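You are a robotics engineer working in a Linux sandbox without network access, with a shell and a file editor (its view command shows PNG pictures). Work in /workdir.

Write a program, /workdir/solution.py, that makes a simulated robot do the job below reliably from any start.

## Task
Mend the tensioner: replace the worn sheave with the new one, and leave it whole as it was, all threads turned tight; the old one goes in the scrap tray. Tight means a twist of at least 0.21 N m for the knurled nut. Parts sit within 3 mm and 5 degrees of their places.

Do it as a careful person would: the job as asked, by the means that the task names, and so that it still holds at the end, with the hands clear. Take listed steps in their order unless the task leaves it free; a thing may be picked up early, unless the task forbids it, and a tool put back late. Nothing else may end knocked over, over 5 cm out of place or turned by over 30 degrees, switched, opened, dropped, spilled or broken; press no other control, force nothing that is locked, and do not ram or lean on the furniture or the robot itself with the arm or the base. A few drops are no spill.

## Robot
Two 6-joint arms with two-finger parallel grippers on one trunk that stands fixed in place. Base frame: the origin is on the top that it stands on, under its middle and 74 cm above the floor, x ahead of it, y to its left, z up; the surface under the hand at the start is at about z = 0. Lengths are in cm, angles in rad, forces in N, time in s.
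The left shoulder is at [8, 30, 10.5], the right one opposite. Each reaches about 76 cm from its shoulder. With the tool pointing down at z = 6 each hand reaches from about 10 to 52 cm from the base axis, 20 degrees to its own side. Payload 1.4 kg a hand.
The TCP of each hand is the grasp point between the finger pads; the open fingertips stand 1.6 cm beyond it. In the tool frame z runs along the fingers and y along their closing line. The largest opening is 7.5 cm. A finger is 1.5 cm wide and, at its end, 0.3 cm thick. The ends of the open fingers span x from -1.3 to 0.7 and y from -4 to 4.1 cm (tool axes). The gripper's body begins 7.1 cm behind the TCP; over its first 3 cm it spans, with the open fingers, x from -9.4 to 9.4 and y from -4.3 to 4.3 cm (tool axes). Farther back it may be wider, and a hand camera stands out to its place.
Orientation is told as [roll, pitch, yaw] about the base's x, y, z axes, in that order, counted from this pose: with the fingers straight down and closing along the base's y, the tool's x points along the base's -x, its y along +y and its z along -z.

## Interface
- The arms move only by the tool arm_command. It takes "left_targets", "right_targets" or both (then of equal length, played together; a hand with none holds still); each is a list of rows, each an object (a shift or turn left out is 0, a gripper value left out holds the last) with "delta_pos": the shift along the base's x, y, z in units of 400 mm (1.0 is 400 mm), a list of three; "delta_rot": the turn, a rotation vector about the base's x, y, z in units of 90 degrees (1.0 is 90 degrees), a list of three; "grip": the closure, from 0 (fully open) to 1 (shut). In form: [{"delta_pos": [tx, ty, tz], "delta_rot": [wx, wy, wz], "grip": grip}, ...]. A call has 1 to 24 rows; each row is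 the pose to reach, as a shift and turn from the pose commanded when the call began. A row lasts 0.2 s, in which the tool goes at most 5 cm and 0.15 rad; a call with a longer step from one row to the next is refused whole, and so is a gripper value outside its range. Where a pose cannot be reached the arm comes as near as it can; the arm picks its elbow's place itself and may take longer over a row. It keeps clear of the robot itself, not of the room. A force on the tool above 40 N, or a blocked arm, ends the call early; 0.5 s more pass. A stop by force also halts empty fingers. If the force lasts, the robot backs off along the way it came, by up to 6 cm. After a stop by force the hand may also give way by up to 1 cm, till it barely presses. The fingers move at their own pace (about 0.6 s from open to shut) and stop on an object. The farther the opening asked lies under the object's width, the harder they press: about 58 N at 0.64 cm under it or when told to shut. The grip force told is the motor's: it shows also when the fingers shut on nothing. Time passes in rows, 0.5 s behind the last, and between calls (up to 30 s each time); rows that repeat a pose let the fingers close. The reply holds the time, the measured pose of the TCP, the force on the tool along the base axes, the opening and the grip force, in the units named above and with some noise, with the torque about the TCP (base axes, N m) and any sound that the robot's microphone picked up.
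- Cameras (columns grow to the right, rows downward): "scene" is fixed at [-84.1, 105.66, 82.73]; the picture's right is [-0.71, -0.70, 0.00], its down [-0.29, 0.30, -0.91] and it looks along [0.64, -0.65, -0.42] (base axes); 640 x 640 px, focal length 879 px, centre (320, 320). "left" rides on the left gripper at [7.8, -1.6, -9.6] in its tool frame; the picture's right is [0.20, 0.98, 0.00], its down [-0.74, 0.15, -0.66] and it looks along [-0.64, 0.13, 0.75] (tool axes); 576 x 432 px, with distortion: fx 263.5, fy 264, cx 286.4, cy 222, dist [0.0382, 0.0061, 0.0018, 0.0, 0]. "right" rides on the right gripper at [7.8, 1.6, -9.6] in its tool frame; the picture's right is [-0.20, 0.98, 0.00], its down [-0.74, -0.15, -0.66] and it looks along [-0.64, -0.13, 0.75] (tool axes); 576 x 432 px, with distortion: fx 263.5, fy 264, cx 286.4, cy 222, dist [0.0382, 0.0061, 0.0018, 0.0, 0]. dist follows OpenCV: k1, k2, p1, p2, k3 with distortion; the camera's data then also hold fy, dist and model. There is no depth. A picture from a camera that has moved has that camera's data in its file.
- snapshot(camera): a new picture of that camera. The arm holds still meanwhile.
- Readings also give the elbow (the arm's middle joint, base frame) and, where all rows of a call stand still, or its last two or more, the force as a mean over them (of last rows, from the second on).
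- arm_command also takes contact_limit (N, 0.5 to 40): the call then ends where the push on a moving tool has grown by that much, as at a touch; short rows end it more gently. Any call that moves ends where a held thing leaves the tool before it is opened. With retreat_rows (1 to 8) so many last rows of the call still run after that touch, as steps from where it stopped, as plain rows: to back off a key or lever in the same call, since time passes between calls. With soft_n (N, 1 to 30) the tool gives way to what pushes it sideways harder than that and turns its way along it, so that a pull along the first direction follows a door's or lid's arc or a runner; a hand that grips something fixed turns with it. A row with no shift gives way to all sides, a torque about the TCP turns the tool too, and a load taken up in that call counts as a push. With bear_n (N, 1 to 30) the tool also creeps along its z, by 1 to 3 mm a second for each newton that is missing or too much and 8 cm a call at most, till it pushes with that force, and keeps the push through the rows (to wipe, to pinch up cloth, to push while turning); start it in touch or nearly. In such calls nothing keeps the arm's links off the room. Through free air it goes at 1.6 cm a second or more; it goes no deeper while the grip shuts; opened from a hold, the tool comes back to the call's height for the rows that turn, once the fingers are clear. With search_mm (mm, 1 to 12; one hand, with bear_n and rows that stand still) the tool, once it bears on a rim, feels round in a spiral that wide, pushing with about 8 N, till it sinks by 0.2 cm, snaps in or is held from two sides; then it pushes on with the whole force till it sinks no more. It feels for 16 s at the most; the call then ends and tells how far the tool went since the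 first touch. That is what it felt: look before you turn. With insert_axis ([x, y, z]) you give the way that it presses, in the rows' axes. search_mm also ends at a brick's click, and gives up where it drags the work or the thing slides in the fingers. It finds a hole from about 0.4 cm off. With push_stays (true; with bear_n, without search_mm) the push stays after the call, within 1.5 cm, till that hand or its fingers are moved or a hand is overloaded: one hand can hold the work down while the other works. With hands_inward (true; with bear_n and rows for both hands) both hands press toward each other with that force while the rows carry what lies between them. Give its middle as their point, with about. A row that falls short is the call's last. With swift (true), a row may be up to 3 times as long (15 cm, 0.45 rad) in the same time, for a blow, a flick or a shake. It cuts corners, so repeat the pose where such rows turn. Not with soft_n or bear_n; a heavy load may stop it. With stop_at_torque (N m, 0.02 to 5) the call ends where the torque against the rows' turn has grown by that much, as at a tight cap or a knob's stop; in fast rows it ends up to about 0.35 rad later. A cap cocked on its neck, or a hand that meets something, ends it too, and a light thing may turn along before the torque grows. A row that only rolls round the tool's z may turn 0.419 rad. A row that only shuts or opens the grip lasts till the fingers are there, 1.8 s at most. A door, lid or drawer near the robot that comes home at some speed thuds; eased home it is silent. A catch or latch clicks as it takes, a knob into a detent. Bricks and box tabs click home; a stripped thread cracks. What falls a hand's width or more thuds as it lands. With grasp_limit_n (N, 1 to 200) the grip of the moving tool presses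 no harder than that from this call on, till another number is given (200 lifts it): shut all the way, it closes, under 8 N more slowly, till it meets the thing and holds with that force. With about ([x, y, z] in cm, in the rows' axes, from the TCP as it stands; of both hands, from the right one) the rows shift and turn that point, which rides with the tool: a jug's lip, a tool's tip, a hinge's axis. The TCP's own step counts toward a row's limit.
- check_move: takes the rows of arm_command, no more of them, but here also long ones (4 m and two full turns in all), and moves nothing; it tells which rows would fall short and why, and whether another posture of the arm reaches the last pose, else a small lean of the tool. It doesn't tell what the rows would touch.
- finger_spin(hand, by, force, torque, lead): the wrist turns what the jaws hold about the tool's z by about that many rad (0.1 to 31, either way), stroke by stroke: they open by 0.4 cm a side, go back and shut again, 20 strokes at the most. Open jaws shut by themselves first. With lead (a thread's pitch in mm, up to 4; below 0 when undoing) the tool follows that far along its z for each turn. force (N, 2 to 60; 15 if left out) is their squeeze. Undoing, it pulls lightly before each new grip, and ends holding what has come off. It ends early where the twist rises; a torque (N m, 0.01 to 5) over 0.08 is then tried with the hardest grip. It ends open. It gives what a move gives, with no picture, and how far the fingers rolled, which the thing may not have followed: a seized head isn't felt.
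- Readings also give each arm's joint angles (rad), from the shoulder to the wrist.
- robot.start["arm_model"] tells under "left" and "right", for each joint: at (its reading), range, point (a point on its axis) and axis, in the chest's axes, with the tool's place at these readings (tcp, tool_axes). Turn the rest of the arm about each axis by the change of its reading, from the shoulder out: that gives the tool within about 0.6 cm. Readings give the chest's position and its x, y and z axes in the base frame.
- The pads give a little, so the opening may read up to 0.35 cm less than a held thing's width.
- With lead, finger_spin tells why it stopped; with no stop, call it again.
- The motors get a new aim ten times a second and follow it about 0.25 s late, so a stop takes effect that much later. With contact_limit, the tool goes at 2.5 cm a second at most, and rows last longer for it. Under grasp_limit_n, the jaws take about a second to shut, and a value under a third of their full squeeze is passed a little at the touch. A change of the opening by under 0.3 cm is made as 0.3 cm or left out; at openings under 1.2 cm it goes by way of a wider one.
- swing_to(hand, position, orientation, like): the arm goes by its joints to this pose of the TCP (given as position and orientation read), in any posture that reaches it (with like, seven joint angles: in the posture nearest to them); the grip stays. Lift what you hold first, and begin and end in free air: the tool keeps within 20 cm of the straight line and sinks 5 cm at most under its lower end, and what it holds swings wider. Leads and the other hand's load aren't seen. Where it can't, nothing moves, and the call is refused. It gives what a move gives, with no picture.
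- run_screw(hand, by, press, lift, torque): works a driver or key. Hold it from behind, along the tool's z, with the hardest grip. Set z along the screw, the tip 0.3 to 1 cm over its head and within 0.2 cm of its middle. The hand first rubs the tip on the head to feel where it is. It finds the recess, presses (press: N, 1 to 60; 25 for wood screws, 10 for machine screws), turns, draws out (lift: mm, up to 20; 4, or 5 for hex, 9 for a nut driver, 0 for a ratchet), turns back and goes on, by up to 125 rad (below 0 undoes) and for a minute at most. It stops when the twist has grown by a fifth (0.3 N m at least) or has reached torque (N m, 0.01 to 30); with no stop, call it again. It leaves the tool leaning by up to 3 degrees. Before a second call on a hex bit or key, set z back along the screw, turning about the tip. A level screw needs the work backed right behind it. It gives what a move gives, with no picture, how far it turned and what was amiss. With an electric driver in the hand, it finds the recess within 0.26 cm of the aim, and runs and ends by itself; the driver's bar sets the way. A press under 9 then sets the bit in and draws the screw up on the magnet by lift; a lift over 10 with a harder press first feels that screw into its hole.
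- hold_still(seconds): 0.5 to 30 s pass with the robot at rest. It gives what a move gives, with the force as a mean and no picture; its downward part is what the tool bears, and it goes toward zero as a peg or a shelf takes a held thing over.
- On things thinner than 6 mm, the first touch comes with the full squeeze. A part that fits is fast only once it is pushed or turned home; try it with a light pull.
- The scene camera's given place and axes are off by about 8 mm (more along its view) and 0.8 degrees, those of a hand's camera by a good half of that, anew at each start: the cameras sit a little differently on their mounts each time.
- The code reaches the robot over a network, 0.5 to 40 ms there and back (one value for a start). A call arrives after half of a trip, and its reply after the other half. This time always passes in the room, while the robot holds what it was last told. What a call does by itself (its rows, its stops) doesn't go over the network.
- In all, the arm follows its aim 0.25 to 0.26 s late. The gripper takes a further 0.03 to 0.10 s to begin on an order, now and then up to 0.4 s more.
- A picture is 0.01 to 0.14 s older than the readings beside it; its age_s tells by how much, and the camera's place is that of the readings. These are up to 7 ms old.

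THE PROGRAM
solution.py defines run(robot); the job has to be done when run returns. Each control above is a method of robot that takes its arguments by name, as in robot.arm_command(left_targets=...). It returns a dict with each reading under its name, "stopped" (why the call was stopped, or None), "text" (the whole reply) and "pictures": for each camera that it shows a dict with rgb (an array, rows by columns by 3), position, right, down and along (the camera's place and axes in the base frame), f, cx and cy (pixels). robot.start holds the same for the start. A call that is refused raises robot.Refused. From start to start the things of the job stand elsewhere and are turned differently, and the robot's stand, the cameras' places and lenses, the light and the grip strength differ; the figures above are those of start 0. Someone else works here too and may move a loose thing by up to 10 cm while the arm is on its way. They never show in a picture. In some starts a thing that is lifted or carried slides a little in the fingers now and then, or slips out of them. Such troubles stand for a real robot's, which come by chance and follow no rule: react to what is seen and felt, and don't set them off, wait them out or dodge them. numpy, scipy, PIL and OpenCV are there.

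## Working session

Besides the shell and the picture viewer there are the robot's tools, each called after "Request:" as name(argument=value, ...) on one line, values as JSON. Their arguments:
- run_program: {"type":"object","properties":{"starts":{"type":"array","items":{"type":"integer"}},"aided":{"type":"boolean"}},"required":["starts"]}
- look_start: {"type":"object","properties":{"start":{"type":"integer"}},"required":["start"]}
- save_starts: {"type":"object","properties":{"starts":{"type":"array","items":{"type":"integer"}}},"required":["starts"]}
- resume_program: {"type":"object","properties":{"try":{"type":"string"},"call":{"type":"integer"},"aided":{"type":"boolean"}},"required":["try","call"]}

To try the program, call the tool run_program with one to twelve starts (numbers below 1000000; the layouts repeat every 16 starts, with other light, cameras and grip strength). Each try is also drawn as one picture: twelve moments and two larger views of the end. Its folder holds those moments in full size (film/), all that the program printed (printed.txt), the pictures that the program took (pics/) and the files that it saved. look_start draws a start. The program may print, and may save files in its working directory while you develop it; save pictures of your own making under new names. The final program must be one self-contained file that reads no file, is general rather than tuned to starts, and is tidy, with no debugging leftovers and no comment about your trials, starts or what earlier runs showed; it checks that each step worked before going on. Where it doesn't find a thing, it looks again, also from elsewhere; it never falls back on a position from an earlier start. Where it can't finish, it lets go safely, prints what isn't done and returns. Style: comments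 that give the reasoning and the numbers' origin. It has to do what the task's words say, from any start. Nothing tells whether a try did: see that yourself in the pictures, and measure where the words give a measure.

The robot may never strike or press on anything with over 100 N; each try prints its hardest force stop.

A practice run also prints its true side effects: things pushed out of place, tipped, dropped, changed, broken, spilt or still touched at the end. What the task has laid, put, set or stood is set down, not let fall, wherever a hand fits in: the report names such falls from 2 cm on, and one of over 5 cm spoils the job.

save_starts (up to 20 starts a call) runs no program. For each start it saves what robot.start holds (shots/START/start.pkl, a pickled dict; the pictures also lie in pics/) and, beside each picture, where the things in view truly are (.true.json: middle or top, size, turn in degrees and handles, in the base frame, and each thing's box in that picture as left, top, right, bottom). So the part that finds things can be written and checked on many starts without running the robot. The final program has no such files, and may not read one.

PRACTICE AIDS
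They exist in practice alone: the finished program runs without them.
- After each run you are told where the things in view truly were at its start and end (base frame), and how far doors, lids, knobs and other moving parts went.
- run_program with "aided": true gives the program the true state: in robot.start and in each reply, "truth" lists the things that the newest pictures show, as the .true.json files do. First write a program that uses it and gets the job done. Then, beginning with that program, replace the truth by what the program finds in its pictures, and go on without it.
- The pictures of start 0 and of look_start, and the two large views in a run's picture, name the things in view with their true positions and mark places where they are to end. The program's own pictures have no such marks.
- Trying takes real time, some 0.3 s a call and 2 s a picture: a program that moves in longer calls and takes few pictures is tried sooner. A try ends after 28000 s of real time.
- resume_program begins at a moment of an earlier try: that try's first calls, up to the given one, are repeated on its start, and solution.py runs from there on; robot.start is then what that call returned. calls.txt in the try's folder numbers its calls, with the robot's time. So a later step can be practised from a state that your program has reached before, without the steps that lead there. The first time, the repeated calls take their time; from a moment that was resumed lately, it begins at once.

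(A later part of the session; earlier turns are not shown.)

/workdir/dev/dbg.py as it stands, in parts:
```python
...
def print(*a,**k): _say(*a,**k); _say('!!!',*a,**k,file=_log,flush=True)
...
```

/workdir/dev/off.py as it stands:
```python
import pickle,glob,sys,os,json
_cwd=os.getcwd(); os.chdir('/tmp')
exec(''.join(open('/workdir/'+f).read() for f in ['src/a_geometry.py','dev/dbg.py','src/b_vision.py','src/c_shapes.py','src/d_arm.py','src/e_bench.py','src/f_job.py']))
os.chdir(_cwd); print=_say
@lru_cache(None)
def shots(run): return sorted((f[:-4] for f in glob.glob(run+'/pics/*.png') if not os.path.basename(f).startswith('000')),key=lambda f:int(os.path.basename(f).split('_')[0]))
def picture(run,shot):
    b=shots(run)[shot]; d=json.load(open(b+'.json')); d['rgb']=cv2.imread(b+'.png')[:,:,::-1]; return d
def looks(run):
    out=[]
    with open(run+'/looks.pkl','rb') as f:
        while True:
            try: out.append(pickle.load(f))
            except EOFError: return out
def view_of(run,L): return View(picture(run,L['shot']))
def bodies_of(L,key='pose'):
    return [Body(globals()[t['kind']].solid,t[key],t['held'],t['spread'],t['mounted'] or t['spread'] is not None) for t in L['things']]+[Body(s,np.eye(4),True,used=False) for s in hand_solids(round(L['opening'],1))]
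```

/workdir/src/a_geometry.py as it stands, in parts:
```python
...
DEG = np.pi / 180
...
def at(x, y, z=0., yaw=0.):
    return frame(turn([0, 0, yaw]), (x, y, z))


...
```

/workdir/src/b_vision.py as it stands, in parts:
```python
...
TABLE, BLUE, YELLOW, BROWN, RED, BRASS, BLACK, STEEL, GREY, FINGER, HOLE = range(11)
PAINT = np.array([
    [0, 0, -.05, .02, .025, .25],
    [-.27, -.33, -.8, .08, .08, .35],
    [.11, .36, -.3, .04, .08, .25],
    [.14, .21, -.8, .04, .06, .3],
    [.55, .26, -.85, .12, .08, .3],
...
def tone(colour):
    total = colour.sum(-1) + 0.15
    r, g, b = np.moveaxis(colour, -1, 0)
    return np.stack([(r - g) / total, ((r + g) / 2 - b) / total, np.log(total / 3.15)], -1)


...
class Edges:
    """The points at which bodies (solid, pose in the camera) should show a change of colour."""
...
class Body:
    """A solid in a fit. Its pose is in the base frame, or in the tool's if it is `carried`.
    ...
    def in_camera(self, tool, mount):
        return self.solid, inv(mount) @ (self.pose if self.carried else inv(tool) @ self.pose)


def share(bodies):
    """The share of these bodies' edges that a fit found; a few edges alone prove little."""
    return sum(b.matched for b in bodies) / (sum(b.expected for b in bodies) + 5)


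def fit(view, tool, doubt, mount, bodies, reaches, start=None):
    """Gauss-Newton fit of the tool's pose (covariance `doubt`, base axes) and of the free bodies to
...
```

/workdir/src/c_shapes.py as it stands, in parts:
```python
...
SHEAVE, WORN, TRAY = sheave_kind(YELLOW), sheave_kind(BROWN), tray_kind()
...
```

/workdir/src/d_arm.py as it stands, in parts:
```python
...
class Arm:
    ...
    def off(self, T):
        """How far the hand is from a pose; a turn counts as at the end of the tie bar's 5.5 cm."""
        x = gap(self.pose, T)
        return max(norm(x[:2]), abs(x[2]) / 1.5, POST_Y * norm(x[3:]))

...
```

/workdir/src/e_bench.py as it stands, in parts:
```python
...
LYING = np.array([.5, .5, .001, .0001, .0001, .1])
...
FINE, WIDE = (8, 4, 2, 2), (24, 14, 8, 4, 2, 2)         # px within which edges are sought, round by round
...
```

Request:
run_program(starts=[1,2,3,4,5,6,7,8,9,10,11,12], aided=true)

```text
start 1: the program ran to its end; ended at 74 s after 51 calls; force stops 0; side effects: none; picture: runs/024_start1/film.png
truly, at the start (base frame, cm): sheave middle [30.5, 0.5, 3.0], turned -90.0 degrees; sheave middle [30.5, -10.5, 3.0], turned -90.0 degrees; sheave middle [30.5, 0.5, 6.3], turned -90.0 degrees; sheave middle [31.9, 20.1, 1.2], turned 78.0 degrees; tie bar middle [30.5, -5.0, 9.0], turned -90.0 degrees; knurled nut middle [30.5, 0.5, 10.2], turned -90.0 degrees; knurled nut middle [30.5, -10.5, 10.2], turned -90.0 degrees; worn sheave middle [30.5, -10.5, 6.3], turned -90.0 degrees; scrap top [23.9, -25.7, 0.4], turned -91.0 degrees; scrap tray middle [23.9, -25.7, 1.6], turned -91.0 degrees; tensioner leaflet middle [56.4, -6.4, 13.3], turned -74.0 degrees; sheave grease tin middle [68.0, 40.0, 3.8], turned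 -131.0 degrees; repair clipboard middle [63.0, -53.0, 0.6], turned -99.0 degrees
truly, at the end (base frame, cm): sheave middle [30.5, 0.5, 3.0], turned -90.0 degrees; sheave middle [30.5, -10.5, 3.0], turned -90.0 degrees; sheave middle [30.5, 0.5, 6.3], turned -90.0 degrees; sheave middle [31.9, 20.1, 1.2], turned 78.0 degrees; tie bar middle [30.5, -5.0, 9.0], turned -90.0 degrees; knurled nut middle [30.5, 0.5, 10.2], turned -90.0 degrees; knurled nut middle [30.5, -10.5, 10.2], turned -90.0 degrees; worn sheave middle [30.5, -10.5, 6.3], turned -90.0 degrees; scrap top [23.9, -25.7, 0.4], turned -91.0 degrees; scrap tray middle [23.9, -25.7, 1.6], turned -91.0 degrees; sheave grease tin middle [68.0, 40.0, 3.8], turned -131.0 degrees; tensioner leaflet middle [56.4, -6.4, 13.3], turned -74.0 degrees

start 2: the program ran to its end; ended at 61 s after 41 calls; force stops 0; side effects: none; picture: runs/024_start2/film.png
truly, at the start (base frame, cm): sheave middle [30.5, 0.5, 3.0], turned -90.0 degrees; sheave middle [30.5, -10.5, 3.0], turned -90.0 degrees; sheave middle [30.5, 0.5, 6.3], turned -90.0 degrees; sheave middle [9.3, 12.9, 1.2], turned -123.0 degrees; tie bar middle [30.5, -5.0, 9.0], turned -90.0 degrees; knurled nut middle [30.5, 0.5, 10.2], turned -90.0 degrees; knurled nut middle [30.5, -10.5, 10.2], turned -90.0 degrees; worn sheave middle [30.5, -10.5, 6.3], turned -90.0 degrees; scrap top [22.5, -33.6, 0.4], turned -107.0 degrees; scrap tray middle [22.5, -33.6, 1.6], turned -107.0 degrees; sheave grease tin middle [68.0, 40.0, 3.8], turned -131.0 degrees; tensioner leaflet middle [63.3, 7.9, 13.3], turned -90.0 degrees; repair clipboard middle [63.0, -53.0, 0.6], turned -99.0 degrees
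truly, at the end (base frame, cm): sheave middle [30.5, 0.5, 3.0], turned -90.0 degrees; sheave middle [30.5, -10.5, 3.0], turned -90.0 degrees; sheave middle [30.5, 0.5, 6.3], turned -90.0 degrees; sheave middle [9.3, 12.9, 1.2], turned -123.0 degrees; tie bar middle [30.5, -5.0, 9.0], turned -90.0 degrees; knurled nut middle [30.5, 0.5, 10.2], turned -90.0 degrees; knurled nut middle [30.5, -10.5, 10.2], turned -90.0 degrees; worn sheave middle [30.5, -10.5, 6.3], turned -90.0 degrees; scrap top [22.5, -33.6, 0.4], turned -107.0 degrees; scrap tray middle [22.5, -33.6, 1.6], turned -107.0 degrees; sheave grease tin middle [68.0, 40.0, 3.8], turned -131.0 degrees

start 3: the program ran to its end; ended at 53 s after 35 calls; force stops 0; side effects: none; picture: runs/024_start3/film.png
truly, at the start (base frame, cm): sheave middle [25.5, -4.5, 3.0], turned -90.0 degrees; sheave middle [25.5, -15.5, 3.0], turned -90.0 degrees; sheave middle [25.5, -4.5, 6.3], turned -90.0 degrees; sheave middle [14.2, 18.3, 1.2], turned -4.0 degrees; tie bar middle [25.5, -10.0, 9.0], turned -90.0 degrees; knurled nut middle [25.5, -4.5, 10.2], turned -90.0 degrees; knurled nut middle [25.5, -15.5, 10.2], turned -90.0 degrees; worn sheave middle [25.5, -15.5, 6.3], turned -90.0 degrees; scrap top [37.9, -32.0, 0.4], turned -93.0 degrees; scrap tray middle [37.9, -32.0, 1.6], turned -93.0 degrees; sheave grease tin middle [63.0, 35.0, 3.8], turned -131.0 degrees; tensioner leaflet middle [59.6, -7.3, 13.3], turned -90.0 degrees; repair clipboard middle [58.0, -58.0, 0.6], turned -99.0 degrees
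truly, at the end (base frame, cm): sheave middle [25.5, -4.5, 3.0], turned -90.0 degrees; sheave middle [25.5, -15.5, 3.0], turned -90.0 degrees; sheave middle [25.5, -4.5, 6.3], turned -90.0 degrees; sheave middle [14.2, 18.3, 1.2], turned -4.0 degrees; shaft spacer middle [25.5, -15.5, 8.0], turned -90.0 degrees; tie bar middle [25.5, -10.0, 9.0], turned -90.0 degrees; knurled nut middle [25.5, -4.5, 10.2], turned -90.0 degrees; knurled nut middle [25.5, -15.5, 10.2], turned -90.0 degrees; worn sheave middle [25.5, -15.5, 6.3], turned -90.0 degrees; scrap top [37.9, -32.0, 0.4], turned -93.0 degrees; scrap tray middle [37.9, -32.0, 1.6], turned -93.0 degrees; sheave grease tin middle [63.0, 35.0, 3.8], turned -131.0 degrees

start 4: the program ran to its end; ended at 42 s after 29 calls; force stops 0; side effects: none; picture: runs/024_start4/film.png
truly, at the start (base frame, cm): sheave middle [25.5, 0.5, 3.0], turned -90.0 degrees; sheave middle [25.5, -10.5, 3.0], turned -90.0 degrees; sheave middle [25.5, 0.5, 6.3], turned -90.0 degrees; shaft spacer middle [25.5, 0.5, 8.0], turned -90.0 degrees; sheave middle [9.0, 14.1, 1.2], turned -131.0 degrees; tie bar middle [25.5, -5.0, 9.0], turned -90.0 degrees; knurled nut middle [25.5, 0.5, 10.2], turned -90.0 degrees; knurled nut middle [25.5, -10.5, 10.2], turned -90.0 degrees; worn sheave middle [25.5, -10.5, 6.3], turned -90.0 degrees; scrap top [25.1, -28.5, 0.4], turned -88.0 degrees; scrap tray middle [25.1, -28.5, 1.6], turned -88.0 degrees; tensioner leaflet middle [49.1, 8.7, 13.3], turned -86.0 degrees; repair clipboard middle [58.0, -53.0, 0.6], turned -99.0 degrees; sheave grease tin middle [63.0, 40.0, 3.8], turned -131.0 degrees
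truly, at the end (base frame, cm): sheave middle [25.5, 0.5, 3.0], turned -90.0 degrees; sheave middle [25.5, -10.5, 3.0], turned -90.0 degrees; sheave middle [25.5, 0.5, 6.3], turned -90.0 degrees; shaft spacer middle [25.5, 0.5, 8.0], turned -90.0 degrees; sheave middle [9.0, 14.1, 1.2], turned -131.0 degrees; tie bar middle [25.5, -5.0, 9.0], turned -90.0 degrees; knurled nut middle [25.5, 0.5, 10.2], turned -90.0 degrees; knurled nut middle [25.5, -10.5, 10.2], turned -90.0 degrees; worn sheave middle [25.5, -10.5, 6.3], turned -90.0 degrees; scrap top [25.1, -28.5, 0.4], turned -88.0 degrees; scrap tray middle [25.1, -28.5, 1.6], turned -88.0 degrees; tensioner leaflet middle [49.1, 8.7, 13.3], turned -86.0 degrees; sheave grease tin middle [63.0, 40.0, 3.8], turned -131.0 degrees; repair clipboard middle [58.0, -53.0, 0.6], turned -99.0 degrees

start 5: the program ran to its end; ended at 78 s after 51 calls; force stops 0; side effects: none; picture: runs/024_start5/film.png
truly, at the start (base frame, cm): sheave middle [30.5, 10.5, 3.0], turned -90.0 degrees; sheave middle [30.5, -0.5, 3.0], turned -90.0 degrees; sheave middle [30.5, 10.5, 6.3], turned -90.0 degrees; shaft spacer middle [30.5, 10.5, 8.0], turned -90.0 degrees; sheave middle [25.7, 25.6, 1.2], turned 142.0 degrees; shaft spacer middle [30.5, -0.5, 8.0], turned -90.0 degrees; tie bar middle [30.5, 5.0, 9.0], turned -90.0 degrees; knurled nut middle [30.5, 10.5, 10.2], turned -90.0 degrees; knurled nut middle [30.5, -0.5, 10.2], turned -90.0 degrees; worn sheave middle [30.5, -0.5, 6.3], turned -90.0 degrees; scrap top [23.2, -23.8, 0.4], turned -76.0 degrees; scrap tray middle [23.2, -23.8, 1.6], turned -76.0 degrees; tensioner leaflet middle [54.4, 2.7, 13.3], turned -108.0 degrees; repair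 clipboard middle [63.0, -43.0, 0.6], turned -99.0 degrees; sheave grease tin middle [68.0, 50.0, 3.8], turned -131.0 degrees
truly, at the end (base frame, cm): sheave middle [30.5, 10.5, 3.0], turned -90.0 degrees; sheave middle [30.5, -0.5, 3.0], turned -90.0 degrees; sheave middle [30.5, 10.5, 6.3], turned -90.0 degrees; shaft spacer middle [30.5, 10.5, 8.0], turned -90.0 degrees; sheave middle [25.7, 25.6, 1.2], turned 142.0 degrees; shaft spacer middle [30.5, -0.5, 8.0], turned -90.0 degrees; tie bar middle [30.5, 5.0, 9.0], turned -90.0 degrees; knurled nut middle [30.5, 10.5, 10.2], turned -90.0 degrees; knurled nut middle [30.5, -0.5, 10.2], turned -90.0 degrees; worn sheave middle [30.5, -0.5, 6.3], turned -90.0 degrees; scrap top [23.2, -23.8, 0.4], turned -76.0 degrees; scrap tray middle [23.2, -23.8, 1.6], turned -76.0 degrees; sheave grease tin middle [68.0, 50.0, 3.8], turned -131.0 degrees

start 6: the program ran to its end; ended at 34 s after 20 calls; force stops 0; side effects: none; picture: runs/024_start6/film.png
truly, at the start (base frame, cm): sheave middle [30.5, -4.5, 3.0], turned -90.0 degrees; sheave middle [30.5, -15.5, 3.0], turned -90.0 degrees; sheave middle [30.5, -4.5, 6.3], turned -90.0 degrees; shaft spacer middle [30.5, -4.5, 8.0], turned -90.0 degrees; sheave middle [17.6, 12.3, 1.2], turned 13.0 degrees; shaft spacer middle [30.5, -15.5, 8.0], turned -90.0 degrees; tie bar middle [30.5, -10.0, 9.0], turned -90.0 degrees; knurled nut middle [30.5, -4.5, 10.2], turned -90.0 degrees; knurled nut middle [30.5, -15.5, 10.2], turned -90.0 degrees; worn sheave middle [30.5, -15.5, 6.3], turned -90.0 degrees; scrap top [23.8, -36.6, 0.4], turned -70.0 degrees; scrap tray middle [23.8, -36.6, 1.6], turned -70.0 degrees; tensioner leaflet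 middle [52.8, -9.0, 13.3], turned -86.0 degrees; sheave grease tin middle [68.0, 35.0, 3.8], turned -131.0 degrees; repair clipboard middle [63.0, -58.0, 0.6], turned -99.0 degrees
truly, at the end (base frame, cm): sheave middle [30.5, -4.5, 3.0], turned -90.0 degrees; sheave middle [30.5, -15.5, 3.0], turned -90.0 degrees; sheave middle [30.5, -4.5, 6.3], turned -90.0 degrees; shaft spacer middle [30.5, -4.5, 8.0], turned -90.0 degrees; sheave middle [17.6, 12.3, 1.2], turned 13.0 degrees; shaft spacer middle [30.5, -15.5, 8.0], turned -90.0 degrees; tie bar middle [30.5, -10.0, 9.0], turned -90.0 degrees; knurled nut middle [30.5, -4.5, 10.2], turned -90.0 degrees; knurled nut middle [30.5, -15.5, 10.2], turned -90.0 degrees; worn sheave middle [30.5, -15.5, 6.3], turned -90.0 degrees; scrap top [23.8, -36.6, 0.4], turned -70.0 degrees; scrap tray middle [23.8, -36.6, 1.6], turned -70.0 degrees; tensioner leaflet middle [52.8, -9.0, 13.3], turned -86.0 degrees; repair clipboard middle [63.0, -58.0, 0.6], turned -99.0 degrees
Given up: the tensioner is nowhere to be seen. Not done: find the tensioner; mend it.

start 7: the program ran to its end; ended at 105 s after 70 calls; force stops 0; side effects: none; picture: runs/024_start7/film.png
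truly, at the start (base frame, cm): sheave middle [30.5, 15.5, 3.0], turned -90.0 degrees; sheave middle [30.5, 4.5, 3.0], turned -90.0 degrees; sheave middle [30.5, 15.5, 6.3], turned -90.0 degrees; sheave middle [28.9, 33.1, 1.2], turned 111.0 degrees; shaft spacer middle [30.5, 4.5, 8.0], turned -90.0 degrees; tie bar middle [30.5, 10.0, 9.0], turned -90.0 degrees; knurled nut middle [30.5, 15.5, 10.2], turned -90.0 degrees; knurled nut middle [30.5, 4.5, 10.2], turned -90.0 degrees; worn sheave middle [30.5, 4.5, 6.3], turned -90.0 degrees; scrap top [27.6, -11.7, 0.4], turned -102.0 degrees; tensioner leaflet middle [53.6, 21.3, 13.3], turned -100.0 degrees; scrap tray middle [27.6, -11.7, 1.6], turned -102.0 degrees; repair clipboard middle [63.0, -38.0, 0.6], turned -99.0 degrees; sheave grease tin middle [68.0, 55.0, 3.8], turned -131.0 degrees
truly, at the end (base frame, cm): sheave middle [30.5, 15.5, 3.0], turned -90.0 degrees; sheave middle [30.5, 4.5, 3.0], turned -90.0 degrees; sheave middle [30.5, 15.5, 6.3], turned -90.0 degrees; shaft spacer middle [30.5, 15.5, 8.0], turned -90.0 degrees; sheave middle [28.9, 33.1, 1.2], turned 111.0 degrees; shaft spacer middle [30.5, 4.5, 8.0], turned -90.0 degrees; tie bar middle [30.5, 10.0, 9.0], turned -90.0 degrees; knurled nut middle [30.5, 15.5, 10.2], turned -90.0 degrees; knurled nut middle [30.5, 4.5, 10.2], turned -90.0 degrees; worn sheave middle [30.5, 4.5, 6.3], turned -90.0 degrees; scrap top [27.6, -11.7, 0.4], turned -102.0 degrees; scrap tray middle [27.6, -11.7, 1.6], turned -102.0 degrees; tensioner leaflet middle [53.6, 21.3, 13.3], turned -100.0 degrees; repair clipboard middle [63.0, -38.0, 0.6], turned -99.0 degrees
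Given up: the scrap tray is nowhere to be seen. Not done: find the tensioner; mend it.

start 8: the program ran to its end; ended at 58 s after 41 calls; force stops 0; side effects: none; picture: runs/024_start8/film.png
truly, at the start (base frame, cm): sheave middle [30.5, -4.5, 3.0], turned -90.0 degrees; sheave middle [30.5, -15.5, 3.0], turned -90.0 degrees; sheave middle [30.5, -4.5, 6.3], turned -90.0 degrees; sheave middle [13.3, 10.5, 1.2], turned -22.0 degrees; tie bar middle [30.5, -10.0, 9.0], turned -90.0 degrees; knurled nut middle [30.5, -4.5, 10.2], turned -90.0 degrees; knurled nut middle [30.5, -15.5, 10.2], turned -90.0 degrees; worn sheave middle [30.5, -15.5, 6.3], turned -90.0 degrees; scrap top [22.8, -36.3, 0.4], turned -81.0 degrees; scrap tray middle [22.8, -36.3, 1.6], turned -81.0 degrees; tensioner leaflet middle [60.0, -14.9, 13.3], turned -102.0 degrees; sheave grease tin middle [68.0, 35.0, 3.8], turned -131.0 degrees; repair clipboard middle [63.0, -58.0, 0.6], turned -99.0 degrees
truly, at the end (base frame, cm): sheave middle [30.5, -4.5, 3.0], turned -90.0 degrees; sheave middle [30.5, -15.5, 3.0], turned -90.0 degrees; sheave middle [30.5, -4.5, 6.3], turned -90.0 degrees; sheave middle [13.3, 10.5, 1.2], turned -22.0 degrees; shaft spacer middle [30.5, -15.5, 8.0], turned -90.0 degrees; tie bar middle [30.5, -10.0, 9.0], turned -90.0 degrees; knurled nut middle [30.5, -4.5, 10.2], turned -90.0 degrees; knurled nut middle [30.5, -15.5, 10.2], turned -90.0 degrees; worn sheave middle [30.5, -15.5, 6.3], turned -90.0 degrees; scrap top [22.8, -36.3, 0.4], turned -81.0 degrees; scrap tray middle [22.8, -36.3, 1.6], turned -81.0 degrees; tensioner leaflet middle [60.0, -14.9, 13.3], turned -102.0 degrees; sheave grease tin middle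 [68.0, 35.0, 3.8], turned -131.0 degrees

start 9: the program ran to its end; ended at 81 s after 53 calls; force stops 0; side effects: none; picture: runs/024_start9/film.png
truly, at the start (base frame, cm): sheave middle [30.5, 5.5, 3.0], turned -90.0 degrees; sheave middle [30.5, -5.5, 3.0], turned -90.0 degrees; sheave middle [30.5, 5.5, 6.3], turned -90.0 degrees; shaft spacer middle [30.5, 5.5, 8.0], turned -90.0 degrees; sheave middle [27.8, 22.6, 1.2], turned -116.0 degrees; shaft spacer middle [30.5, -5.5, 8.0], turned -90.0 degrees; tie bar middle [30.5, 0.0, 9.0], turned -90.0 degrees; knurled nut middle [30.5, 5.5, 10.2], turned -90.0 degrees; knurled nut middle [30.5, -5.5, 10.2], turned -90.0 degrees; worn sheave middle [30.5, -5.5, 6.3], turned -90.0 degrees; tensioner leaflet middle [52.3, 9.9, 13.3], turned -89.0 degrees; scrap tray middle [20.1, -23.0, 1.6], turned -84.0 degrees; repair clipboard middle [63.0, -48.0, 0.6], turned -99.0 degrees; sheave grease tin middle [68.0, 45.0, 3.8], turned -131.0 degrees
truly, at the end (base frame, cm): sheave middle [30.5, 5.5, 3.0], turned -90.0 degrees; sheave middle [30.5, -5.5, 3.0], turned -90.0 degrees; sheave middle [27.8, 22.6, 1.2], turned -116.0 degrees; tie bar middle [30.5, 0.0, 9.0], turned -90.0 degrees; worn sheave middle [30.5, -5.5, 6.3], turned -90.0 degrees; scrap tray middle [20.1, -23.0, 1.6], turned -84.0 degrees; tensioner leaflet middle [52.3, 9.9, 13.3], turned -89.0 degrees

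start 10: the program ran to its end; ended at 106 s after 70 calls; force stops 0; side effects: none; picture: runs/024_start10/film.png
truly, at the start (base frame, cm): sheave middle [30.5, 5.5, 3.0], turned -90.0 degrees; sheave middle [30.5, -5.5, 3.0], turned -90.0 degrees; sheave middle [30.5, 5.5, 6.3], turned -90.0 degrees; shaft spacer middle [30.5, 5.5, 8.0], turned -90.0 degrees; sheave middle [34.1, 23.8, 1.2], turned -172.0 degrees; shaft spacer middle [30.5, -5.5, 8.0], turned -90.0 degrees; tie bar middle [30.5, 0.0, 9.0], turned -90.0 degrees; knurled nut middle [30.5, 5.5, 10.2], turned -90.0 degrees; knurled nut middle [30.5, -5.5, 10.2], turned -90.0 degrees; worn sheave middle [30.5, -5.5, 6.3], turned -90.0 degrees; scrap top [28.1, -22.9, 0.4], turned -77.0 degrees; scrap tray middle [28.1, -22.9, 1.6], turned -77.0 degrees; tensioner leaflet middle [56.3, -9.9, 13.3], turned -74.0 degrees; repair clipboard middle [63.0, -48.0, 0.6], turned -99.0 degrees; sheave grease tin middle [68.0, 45.0, 3.8], turned -131.0 degrees
truly, at the end (base frame, cm): sheave middle [30.5, 5.5, 3.0], turned -90.0 degrees; sheave middle [30.5, -5.5, 3.0], turned -90.0 degrees; sheave middle [30.5, 5.5, 6.3], turned -90.0 degrees; shaft spacer middle [30.5, 5.5, 8.0], turned -90.0 degrees; sheave middle [34.1, 23.8, 1.2], turned -172.0 degrees; shaft spacer middle [30.5, -5.5, 8.0], turned -90.0 degrees; tie bar middle [30.5, 0.0, 9.0], turned -90.0 degrees; knurled nut middle [30.5, 5.5, 10.2], turned -90.0 degrees; knurled nut middle [30.5, -5.5, 10.2], turned -90.0 degrees; worn sheave middle [30.5, -5.5, 6.3], turned -90.0 degrees; scrap top [28.1, -22.9, 0.4], turned -77.0 degrees; scrap tray middle [28.1, -22.9, 1.6], turned -77.0 degrees; tensioner leaflet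 middle [56.3, -9.9, 13.3], turned -74.0 degrees; repair clipboard middle [63.0, -48.0, 0.6], turned -99.0 degrees
Given up: the scrap tray is nowhere to be seen. Not done: find the tensioner; mend it.

start 11: the program ran to its end; ended at 62 s after 41 calls; force stops 0; side effects: none; picture: runs/024_start11/film.png
truly, at the start (base frame, cm): sheave middle [30.5, 10.5, 3.0], turned -90.0 degrees; sheave middle [30.5, -0.5, 3.0], turned -90.0 degrees; sheave middle [30.5, 10.5, 6.3], turned -90.0 degrees; shaft spacer middle [30.5, 10.5, 8.0], turned -90.0 degrees; sheave middle [33.4, 31.2, 1.2], turned 11.0 degrees; shaft spacer middle [30.5, -0.5, 8.0], turned -90.0 degrees; tie bar middle [30.5, 5.0, 9.0], turned -90.0 degrees; knurled nut middle [30.5, 10.5, 10.2], turned -90.0 degrees; knurled nut middle [30.5, -0.5, 10.2], turned -90.0 degrees; worn sheave middle [30.5, -0.5, 6.3], turned -90.0 degrees; scrap top [24.9, -21.8, 0.4], turned -67.0 degrees; scrap tray middle [24.9, -21.8, 1.6], turned -67.0 degrees; repair clipboard middle [63.0, -43.0, 0.6], turned -99.0 degrees; tensioner leaflet middle [52.5, -1.4, 13.3], turned -107.0 degrees; sheave grease tin middle [68.0, 50.0, 3.8], turned -131.0 degrees
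truly, at the end (base frame, cm): sheave middle [30.5, 10.5, 3.0], turned -90.0 degrees; sheave middle [30.5, -0.5, 3.0], turned -90.0 degrees; sheave middle [30.5, 10.5, 6.3], turned -90.0 degrees; shaft spacer middle [30.5, 10.5, 8.0], turned -90.0 degrees; sheave middle [33.4, 31.2, 1.2], turned 11.0 degrees; shaft spacer middle [30.5, -0.5, 8.0], turned -90.0 degrees; tie bar middle [30.5, 5.0, 9.0], turned -90.0 degrees; knurled nut middle [30.5, 10.5, 10.2], turned -90.0 degrees; knurled nut middle [30.5, -0.5, 10.2], turned -90.0 degrees; worn sheave middle [30.5, -0.5, 6.3], turned -90.0 degrees; scrap top [24.9, -21.8, 0.4], turned -67.0 degrees; scrap tray middle [24.9, -21.8, 1.6], turned -67.0 degrees; sheave grease tin middle [68.0, 50.0, 3.8], turned -131.0 degrees; tensioner leaflet middle [52.5, -1.4, 13.3], turned -107.0 degrees

start 12: the program ran to its end; ended at 62 s after 41 calls; force stops 0; side effects: none; picture: runs/024_start12/film.png
truly, at the start (base frame, cm): sheave middle [30.5, -4.5, 3.0], turned -90.0 degrees; sheave middle [30.5, -15.5, 3.0], turned -90.0 degrees; sheave middle [30.5, -4.5, 6.3], turned -90.0 degrees; shaft spacer middle [30.5, -4.5, 8.0], turned -90.0 degrees; sheave middle [30.3, 13.3, 1.2], turned -125.0 degrees; shaft spacer middle [30.5, -15.5, 8.0], turned -90.0 degrees; tie bar middle [30.5, -10.0, 9.0], turned -90.0 degrees; knurled nut middle [30.5, -4.5, 10.2], turned -90.0 degrees; knurled nut middle [30.5, -15.5, 10.2], turned -90.0 degrees; worn sheave middle [30.5, -15.5, 6.3], turned -90.0 degrees; scrap top [27.9, -33.2, 0.4], turned -114.0 degrees; scrap tray middle [27.9, -33.2, 1.6], turned -114.0 degrees; sheave grease tin middle [68.0, 35.0, 3.8], turned -131.0 degrees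; tensioner leaflet middle [52.9, -1.1, 13.3], turned -83.0 degrees; repair clipboard middle [63.0, -58.0, 0.6], turned -99.0 degrees
truly, at the end (base frame, cm): sheave middle [30.5, -4.5, 3.0], turned -90.0 degrees; sheave middle [30.5, -15.5, 3.0], turned -90.0 degrees; sheave middle [30.5, -4.5, 6.3], turned -90.0 degrees; shaft spacer middle [30.5, -4.5, 8.0], turned -90.0 degrees; sheave middle [30.3, 13.3, 1.2], turned -125.0 degrees; shaft spacer middle [30.5, -15.5, 8.0], turned -90.0 degrees; tie bar middle [30.5, -10.0, 9.0], turned -90.0 degrees; knurled nut middle [30.5, -4.5, 10.2], turned -90.0 degrees; knurled nut middle [30.5, -15.5, 10.2], turned -90.0 degrees; worn sheave middle [30.5, -15.5, 6.3], turned -90.0 degrees; scrap top [27.9, -33.2, 0.4], turned -114.0 degrees; scrap tray middle [27.9, -33.2, 1.6], turned -114.0 degrees; sheave grease tin middle [68.0, 35.0, 3.8], turned -131.0 degrees
```

```bash
cd /workdir; for s in 6 7 10; do echo == $s; grep -v '^   \[' runs/024_start$s/log.txt | grep -v truth | awk '/look/ || ($0 ~ /spot/ && $NF !~ /\/0$/)' | cut -c1-130 | awk 'NR<=60' | grep -E "look|-2[0-9]\.|-1[0-9]\." | head -24; done
cat > dev/paint.py <<'EOF'
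exec(open('/workdir/dev/off.py').read())
names='TABLE BLUE YELLOW BROWN RED BRASS BLACK STEEL GREY FINGER HOLE'.split()
S={m:[] for m in range(11)}
for run in sys.argv[1:]:
    Ls=looks(run); step=max(1,len(Ls)//25)
    for L in Ls[::step]:
        fx=[t for t in L['things'] if t['mounted']]; e=sum(t['expected'] for t in fx)
        if e<100 or sum(t['matched'] for t in fx)<.7*e: continue
        L['things']=[t for t in L['things'] if t['kind']!='TRAY' and (t['mounted'] or t['spread'] is not None)]
        for t in L['things']:
            if t['name']=='right upper sheave': t['kind']='WORN'
        bs=bodies_of(L); bs[-2].used=True
        tr=[t for t in L['truth'] or [] if t['name']=='scrap tray']; bar=[t for t in L['truth'] or [] if t['name']=='worn sheave']
        v=view_of(run,L)
        if tr:
            b=Body(TRAY.solid,at(*tr[0]['centre'][:2],0,tr[0]['yaw']*DEG),spread=LYING*2); oth=[Body(x.solid,x.pose,x.carried,used=False) for x in bs]
            fit(v,L['pose'],np.eye(6)*1e-8,L['mount'],[b]+oth,WIDE)
            if share([b])>.4: bs.append(b)
        known=[b.in_camera(L['pose'],L['mount']) for b in bs]
        E=Edges(v,known,[i for i,b in enumerate(bs) if b.used])
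        for side,m in((-2.5,E.inner),(2.5,E.outer)):
            uv=(E.uv+side*E.normal).astype(np.float32)
            t=tone(cv2.remap(v.rgb,uv[:,None],None,cv2.INTER_LINEAR)[:,0])
            for k in set(m): S[k].append(t[m==k])
for k in S:
    if not S[k]: continue
    x=np.concatenate(S[k]); mu=np.median(x,0); sd=1.48*np.median(abs(x-mu),0)
    for _ in range(20):
        w=8/(5+(((x-mu)/sd)**2).sum(1)); mu=(w[:,None]*x).sum(0)/w.sum(); sd=np.sqrt((w[:,None]*(x-mu)**2).mean(0))
    c=np.corrcoef(x[w>.3].T)
    print(f'{names[k]:7s}{len(x):6d}',np.array2string(np.r_[mu,sd],precision=3),' old',np.array2string(PAINT[k],precision=3),'corr',c[0,1].round(1),c[0,2].round(1),c[1,2].round(1))
pickle.dump(S,open('/tmp/S.pkl','wb'))
EOF
python dev/paint.py runs/024_start* runs/023_start0
```

```text
== 6
  look 0 [6] r pos [ 10.13 -12.16  14.93] surprise [-1.79  3.12 -0.13] [ 2.  -1.7 -2.6] sd 0.28 97/242
  look 1 [6] r pos [10.12 -9.26 14.93] surprise [-1.8   6.02 -0.14] [ 2.1 -1.7 -2.3] sd 0.29 98/241
  look 2 [6] r pos [ 10.15 -17.15  14.98] surprise [-1.78 -1.87 -0.09] [ 1.9 -1.6 -2.5] sd 0.09 230/287
  look 3 [11] l pos [19.08 15.19 12.82] surprise [-0.78 -7.25 -2.11] [-1.8  2.9  3.1] sd 0.83 36/134
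  look 4 [11] l pos [13.32 11.98  9.44] surprise [ -6.53 -10.45  -5.49] [-15.4   9.1  15. ] sd 0.73 45/167
  look 5 [11] l pos [15.64 21.95 10.81] surprise [-4.22 -0.49 -4.12] [-7.9 -1.6  2.4] sd 0.89 28/151
  look 6 [11] l pos [22.73 21.36 16.56] surprise [ 2.87 -1.08  1.63] [-5.4 -7.4  2. ] sd 1.61 12/198
  look 7 [21] l pos [23.28  9.26 14.51] surprise [ 1.19  2.1  -0.35] [4.7 3.9 2. ] sd 0.14 127/142
  look 8 [21] l pos [23.29  6.29 14.47] surprise [ 1.2  -0.87 -0.39] [4.6 3.9 1.9] sd 0.14 126/142
  look 9 [21] l pos [23.3   3.32 14.46] surprise [ 1.21 -3.84 -0.4 ] [4.5 3.9 1.9] sd 0.15 127/141
  look 10 [21] l pos [23.28 12.23 14.51] surprise [ 1.19  5.07 -0.35] [4.8 3.9 2. ] sd 0.14 127/143
== 7
  look 0 [6] r pos [  8.05 -14.33  15.35] surprise [-4.14  0.73  0.34] [-1.8  0.3  6.8] sd 0.71 47/142
  look 1 [6] r pos [ 12.79 -15.53  15.56] surprise [ 0.6  -0.48  0.55] [-2.5  0.1  0.8] sd 0.61 50/218
  look 2 [6] r pos [  9.52 -14.31  15.27] surprise [-2.67  0.75  0.26] [-1.2  0.3  2.3] sd 0.73 47/148
  look 3 [6] r pos [ -0.84 -13.3   14.73] surprise [-13.03   1.75  -0.27] [ -0.5  -0.1 -30.4] sd 0.24 116/149
  look 4 [18] r pos [21.53 -7.2  14.68] surprise [-0.62 -0.13 -0.24] [-0.6 -0.4 -0.8] sd 0.08 218/237
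  look 5 [21] l pos [18.64  9.78 14.67] surprise [ 6.65 -5.35 -0.36] [ 2.5 -0.  -1.6] sd 0.23 104/235
  look 6 [21] l pos [18.68 17.82 14.77] surprise [ 6.69  2.69 -0.25] [ 2.7  0.3 -1.9] sd 0.08 228/262
  look 7 [23] l pos [17.2  20.25 14.78] surprise [-0.91  0.34 -0.15] [1.8 1.6 0.6] sd 0.09 194/227
  look 9 [25] l pos [23.67 15.79 14.93] surprise [0.17 0.29 0.07] [ 0.1 -0.   0.1] sd 0.04 307/348
  spot 10 scrap tray [ 23.5 -13.5   0. ] -> [ 23.89 -11.94  -0.  ] yaw 93 5/49
  spot 11 scrap tray [ 25.5 -14.    0. ] -> [ 28.88 -12.44  -0.  ] yaw 170 20/48
  spot 12 scrap tray [ 25.5 -14.5   0. ] -> [ 25.1 -13.9  -0. ] yaw 34 2/37
  look 14 [27] l pos [12.34 14.99 14.97] surprise [ 0.27 -0.03 -0.04] [ 0.1 -0.3  0.3] sd 0.06 255/291
  look 19 [29] l pos [19.85 22.49 14.87] surprise [-0.08  0.04 -0.  ] [-0.   0.1  0.1] sd 0.05 232/274
  spot 20 scrap tray [27.5 -9.   0. ] -> [ 28.35 -11.4    0.  ] yaw 80 17/28
  spot 21 scrap tray [26.5 -9.5  0. ] -> [ 28.92 -12.28   0.  ] yaw 169 14/27
  spot 23 scrap tray [ 27.5 -16.    0. ] -> [ 27.53 -16.19   0.  ] yaw 21 2/20
  look 24 [31] l pos [21.46 33.37 14.88] surprise [-0.1   0.14 -0.05] [-0.2  0.1  0.5] sd 0.08 112/115
  look 25 [34] r pos [21.79 -4.02 14.69] surprise [ 0.05 -0.47 -0.29] [-0.7 -0.5  2.1] sd 0.05 268/299
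  spot 26 scrap tray [ 29.5 -10.    0. ] -> [ 28.15 -11.51  -0.  ] yaw 78 30/89
  spot 29 scrap tray [ 36.5 -13.5   0. ] -> [ 36.57 -14.4   -0.  ] yaw 146 4/69
  look 30 [36] r pos [22.78 -1.6  15.  ] surprise [-0.17  0.09  0.02] [-0.1  0.1  0.2] sd 0.04 296/332
  look 34 [38] r pos [ 12.52 -15.14  15.03] surprise [ 0.29 -0.32  0.01] [-0. -0. -0.] sd 0.14 132/166
  spot 35 scrap tray [ 28.  -13.5   0. ] -> [ 28.56 -12.78   0.  ] yaw 170 23/102
== 10
  look 0 [6] r pos [  9.4  -12.52  14.72] surprise [-2.49  2.58 -0.27] [ 0.6 -3.7  0.7] sd 0.15 193/243
  look 1 [15] l pos [16.59 42.26 15.89] surprise [ 0.33 -0.01  0.93] [-0.6 -2.   2.3] sd 1.9 5/223
  look 2 [15] l pos [16.18 42.14 14.75] surprise [-0.08 -0.13 -0.22] [-0.7  0.5 -0. ] sd 1.89 3/130
  look 3 [15] l pos [16.56 41.48 15.25] surprise [ 0.3  -0.8   0.28] [-0.6 -0.9 -1.7] sd 1.89 2/215
  look 4 [15] l pos [15.01 42.37 12.35] surprise [-1.25  0.1  -2.61] [0.2 5.1 0.1] sd 2.0 1/97
  look 5 [21] l pos [22.04  6.19 14.67] surprise [-0.16 -0.75 -0.27] [1.4 1.7 3. ] sd 0.05 281/311
  look 6 [23] l pos [20.61 11.51 14.7 ] surprise [-0.02 -0.01 -0.28] [1.  1.7 2.1] sd 0.08 198/225
  look 8 [25] l pos [25.42  5.3  15.11] surprise [-0.06 -0.02  0.12] [0.1 0.2 0.1] sd 0.03 307/344
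  spot 9 scrap tray [ 23.5 -23.5   0. ] -> [ 25.08 -24.78  -0.  ] yaw 144 8/48
  spot 10 scrap tray [ 23.5 -23.5   0. ] -> [ 24.1  -25.17   0.  ] yaw 59 5/49
  spot 11 scrap tray [ 19.  -16.5   0. ] -> [ 18.38 -16.52  -0.  ] yaw 101 3/69
  look 12 [27] l pos [12.08 15.21 14.87] surprise [ 0.11  0.25 -0.14] [ 0.3 -0.   0.2] sd 0.12 120/145
  spot 15 scrap tray [ 22.  -11.5   0. ] -> [ 19.84 -11.75  -0.  ] yaw 28 8/36
  spot 16 scrap tray [ 22.  -10.5   0. ] -> [ 21.14 -10.33  -0.  ] yaw 115 3/50
  look 17 [29] l pos [20.11 22.35 15.03] surprise [ 0.13 -0.09  0.12] [-0.4 -0.2  0. ] sd 0.1 158/180
  spot 18 scrap tray [ 30.  -20.5   0. ] -> [ 29.91 -22.34   0.  ] yaw 103 3/8
  spot 19 scrap tray [ 30.  -19.5   0. ] -> [ 30.77 -19.91   0.  ] yaw 158 2/6
  spot 20 scrap tray [ 32. -16.   0.] -> [ 32. -16.   0.] yaw 36 0/6
  look 21 [31] l pos [21.59 33.21 14.95] surprise [0.05 0.01 0.04] [-0.1 -0.2  0.2] sd 0.22 9/10
  look 22 [34] r pos [ 20.31 -13.59  14.76] surprise [ 0.1  -0.37 -0.14] [-0.6 -3.6 -0.1] sd 0.06 257/289
  spot 23 scrap tray [ 29.  -23.5   0. ] -> [ 27.92 -23.27  -0.  ] yaw 100 29/89
  spot 24 scrap tray [ 28.5 -23.5   0. ] -> [ 28.02 -23.26   0.  ] yaw 2 7/85
  spot 25 scrap tray [ 26.5 -15.5   0. ] -> [ 26.09 -16.09  -0.  ] yaw 104 18/124
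  spot 26 scrap tray [ 28.5 -15.    0. ] -> [ 27.17 -14.29  -0.  ] yaw -171 16/130
TABLE   37028 [-0.     0.001 -0.203  0.004  0.007  0.182]  old [ 0.     0.    -0.05   0.02   0.025  0.25 ] corr 0.6 0.2 -0.1
BLUE    25986 [-0.164 -0.258 -0.855  0.029  0.038  0.216]  old [-0.27 -0.33 -0.8   0.08  0.08  0.35] corr 1.0 0.1 0.0
YELLOW  17758 [ 0.089  0.272 -0.5    0.013  0.05   0.197]  old [ 0.11  0.36 -0.3   0.04  0.08  0.25] corr 0.8 -0.7 -0.5
BROWN    8099 [ 0.086  0.168 -0.925  0.009  0.017  0.19 ]  old [ 0.14  0.21 -0.8   0.04  0.06  0.3 ] corr 0.7 -0.3 -0.3
RED      9190 [ 0.438  0.229 -1.031  0.066  0.044  0.195]  old [ 0.55  0.26 -0.85  0.12  0.08  0.3 ] corr 0.9 -0.5 -0.5
BRASS    6079 [ 0.073  0.182 -0.454  0.032  0.037  0.277]  old [ 0.11  0.26 -0.8   0.07  0.08  0.45] corr 0.9 -0.8 -0.8
BLACK    2130 [ 0.093  0.1   -1.763  0.062  0.064  0.208]  old [ 0.    0.   -1.6   0.06  0.06  0.45] corr 0.7 -0.0 0.2
STEEL    3850 [-0.006 -0.031 -0.722  0.01   0.019  0.214]  old [-0.01 -0.03 -0.6   0.03  0.04  0.45] corr 0.9 0.0 -0.0
GREY     6361 [-0.008 -0.026 -0.605  0.005  0.017  0.189]  old [-0.01  -0.03  -0.65   0.02   0.025  0.3  ] corr 0.8 0.2 0.1
FINGER  17108 [ 0.005  0.002 -1.12   0.008  0.012  0.104]  old [ 0.    0.   -1.25  0.04  0.04  0.3 ] corr 0.7 -0.1 -0.2
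HOLE     1527 [ 0.12   0.292 -1.67   0.029  0.044  0.312]  old [ 0.07  0.15 -1.6   0.08  0.12  0.45] corr 0.6 -0.7 -0.5
```

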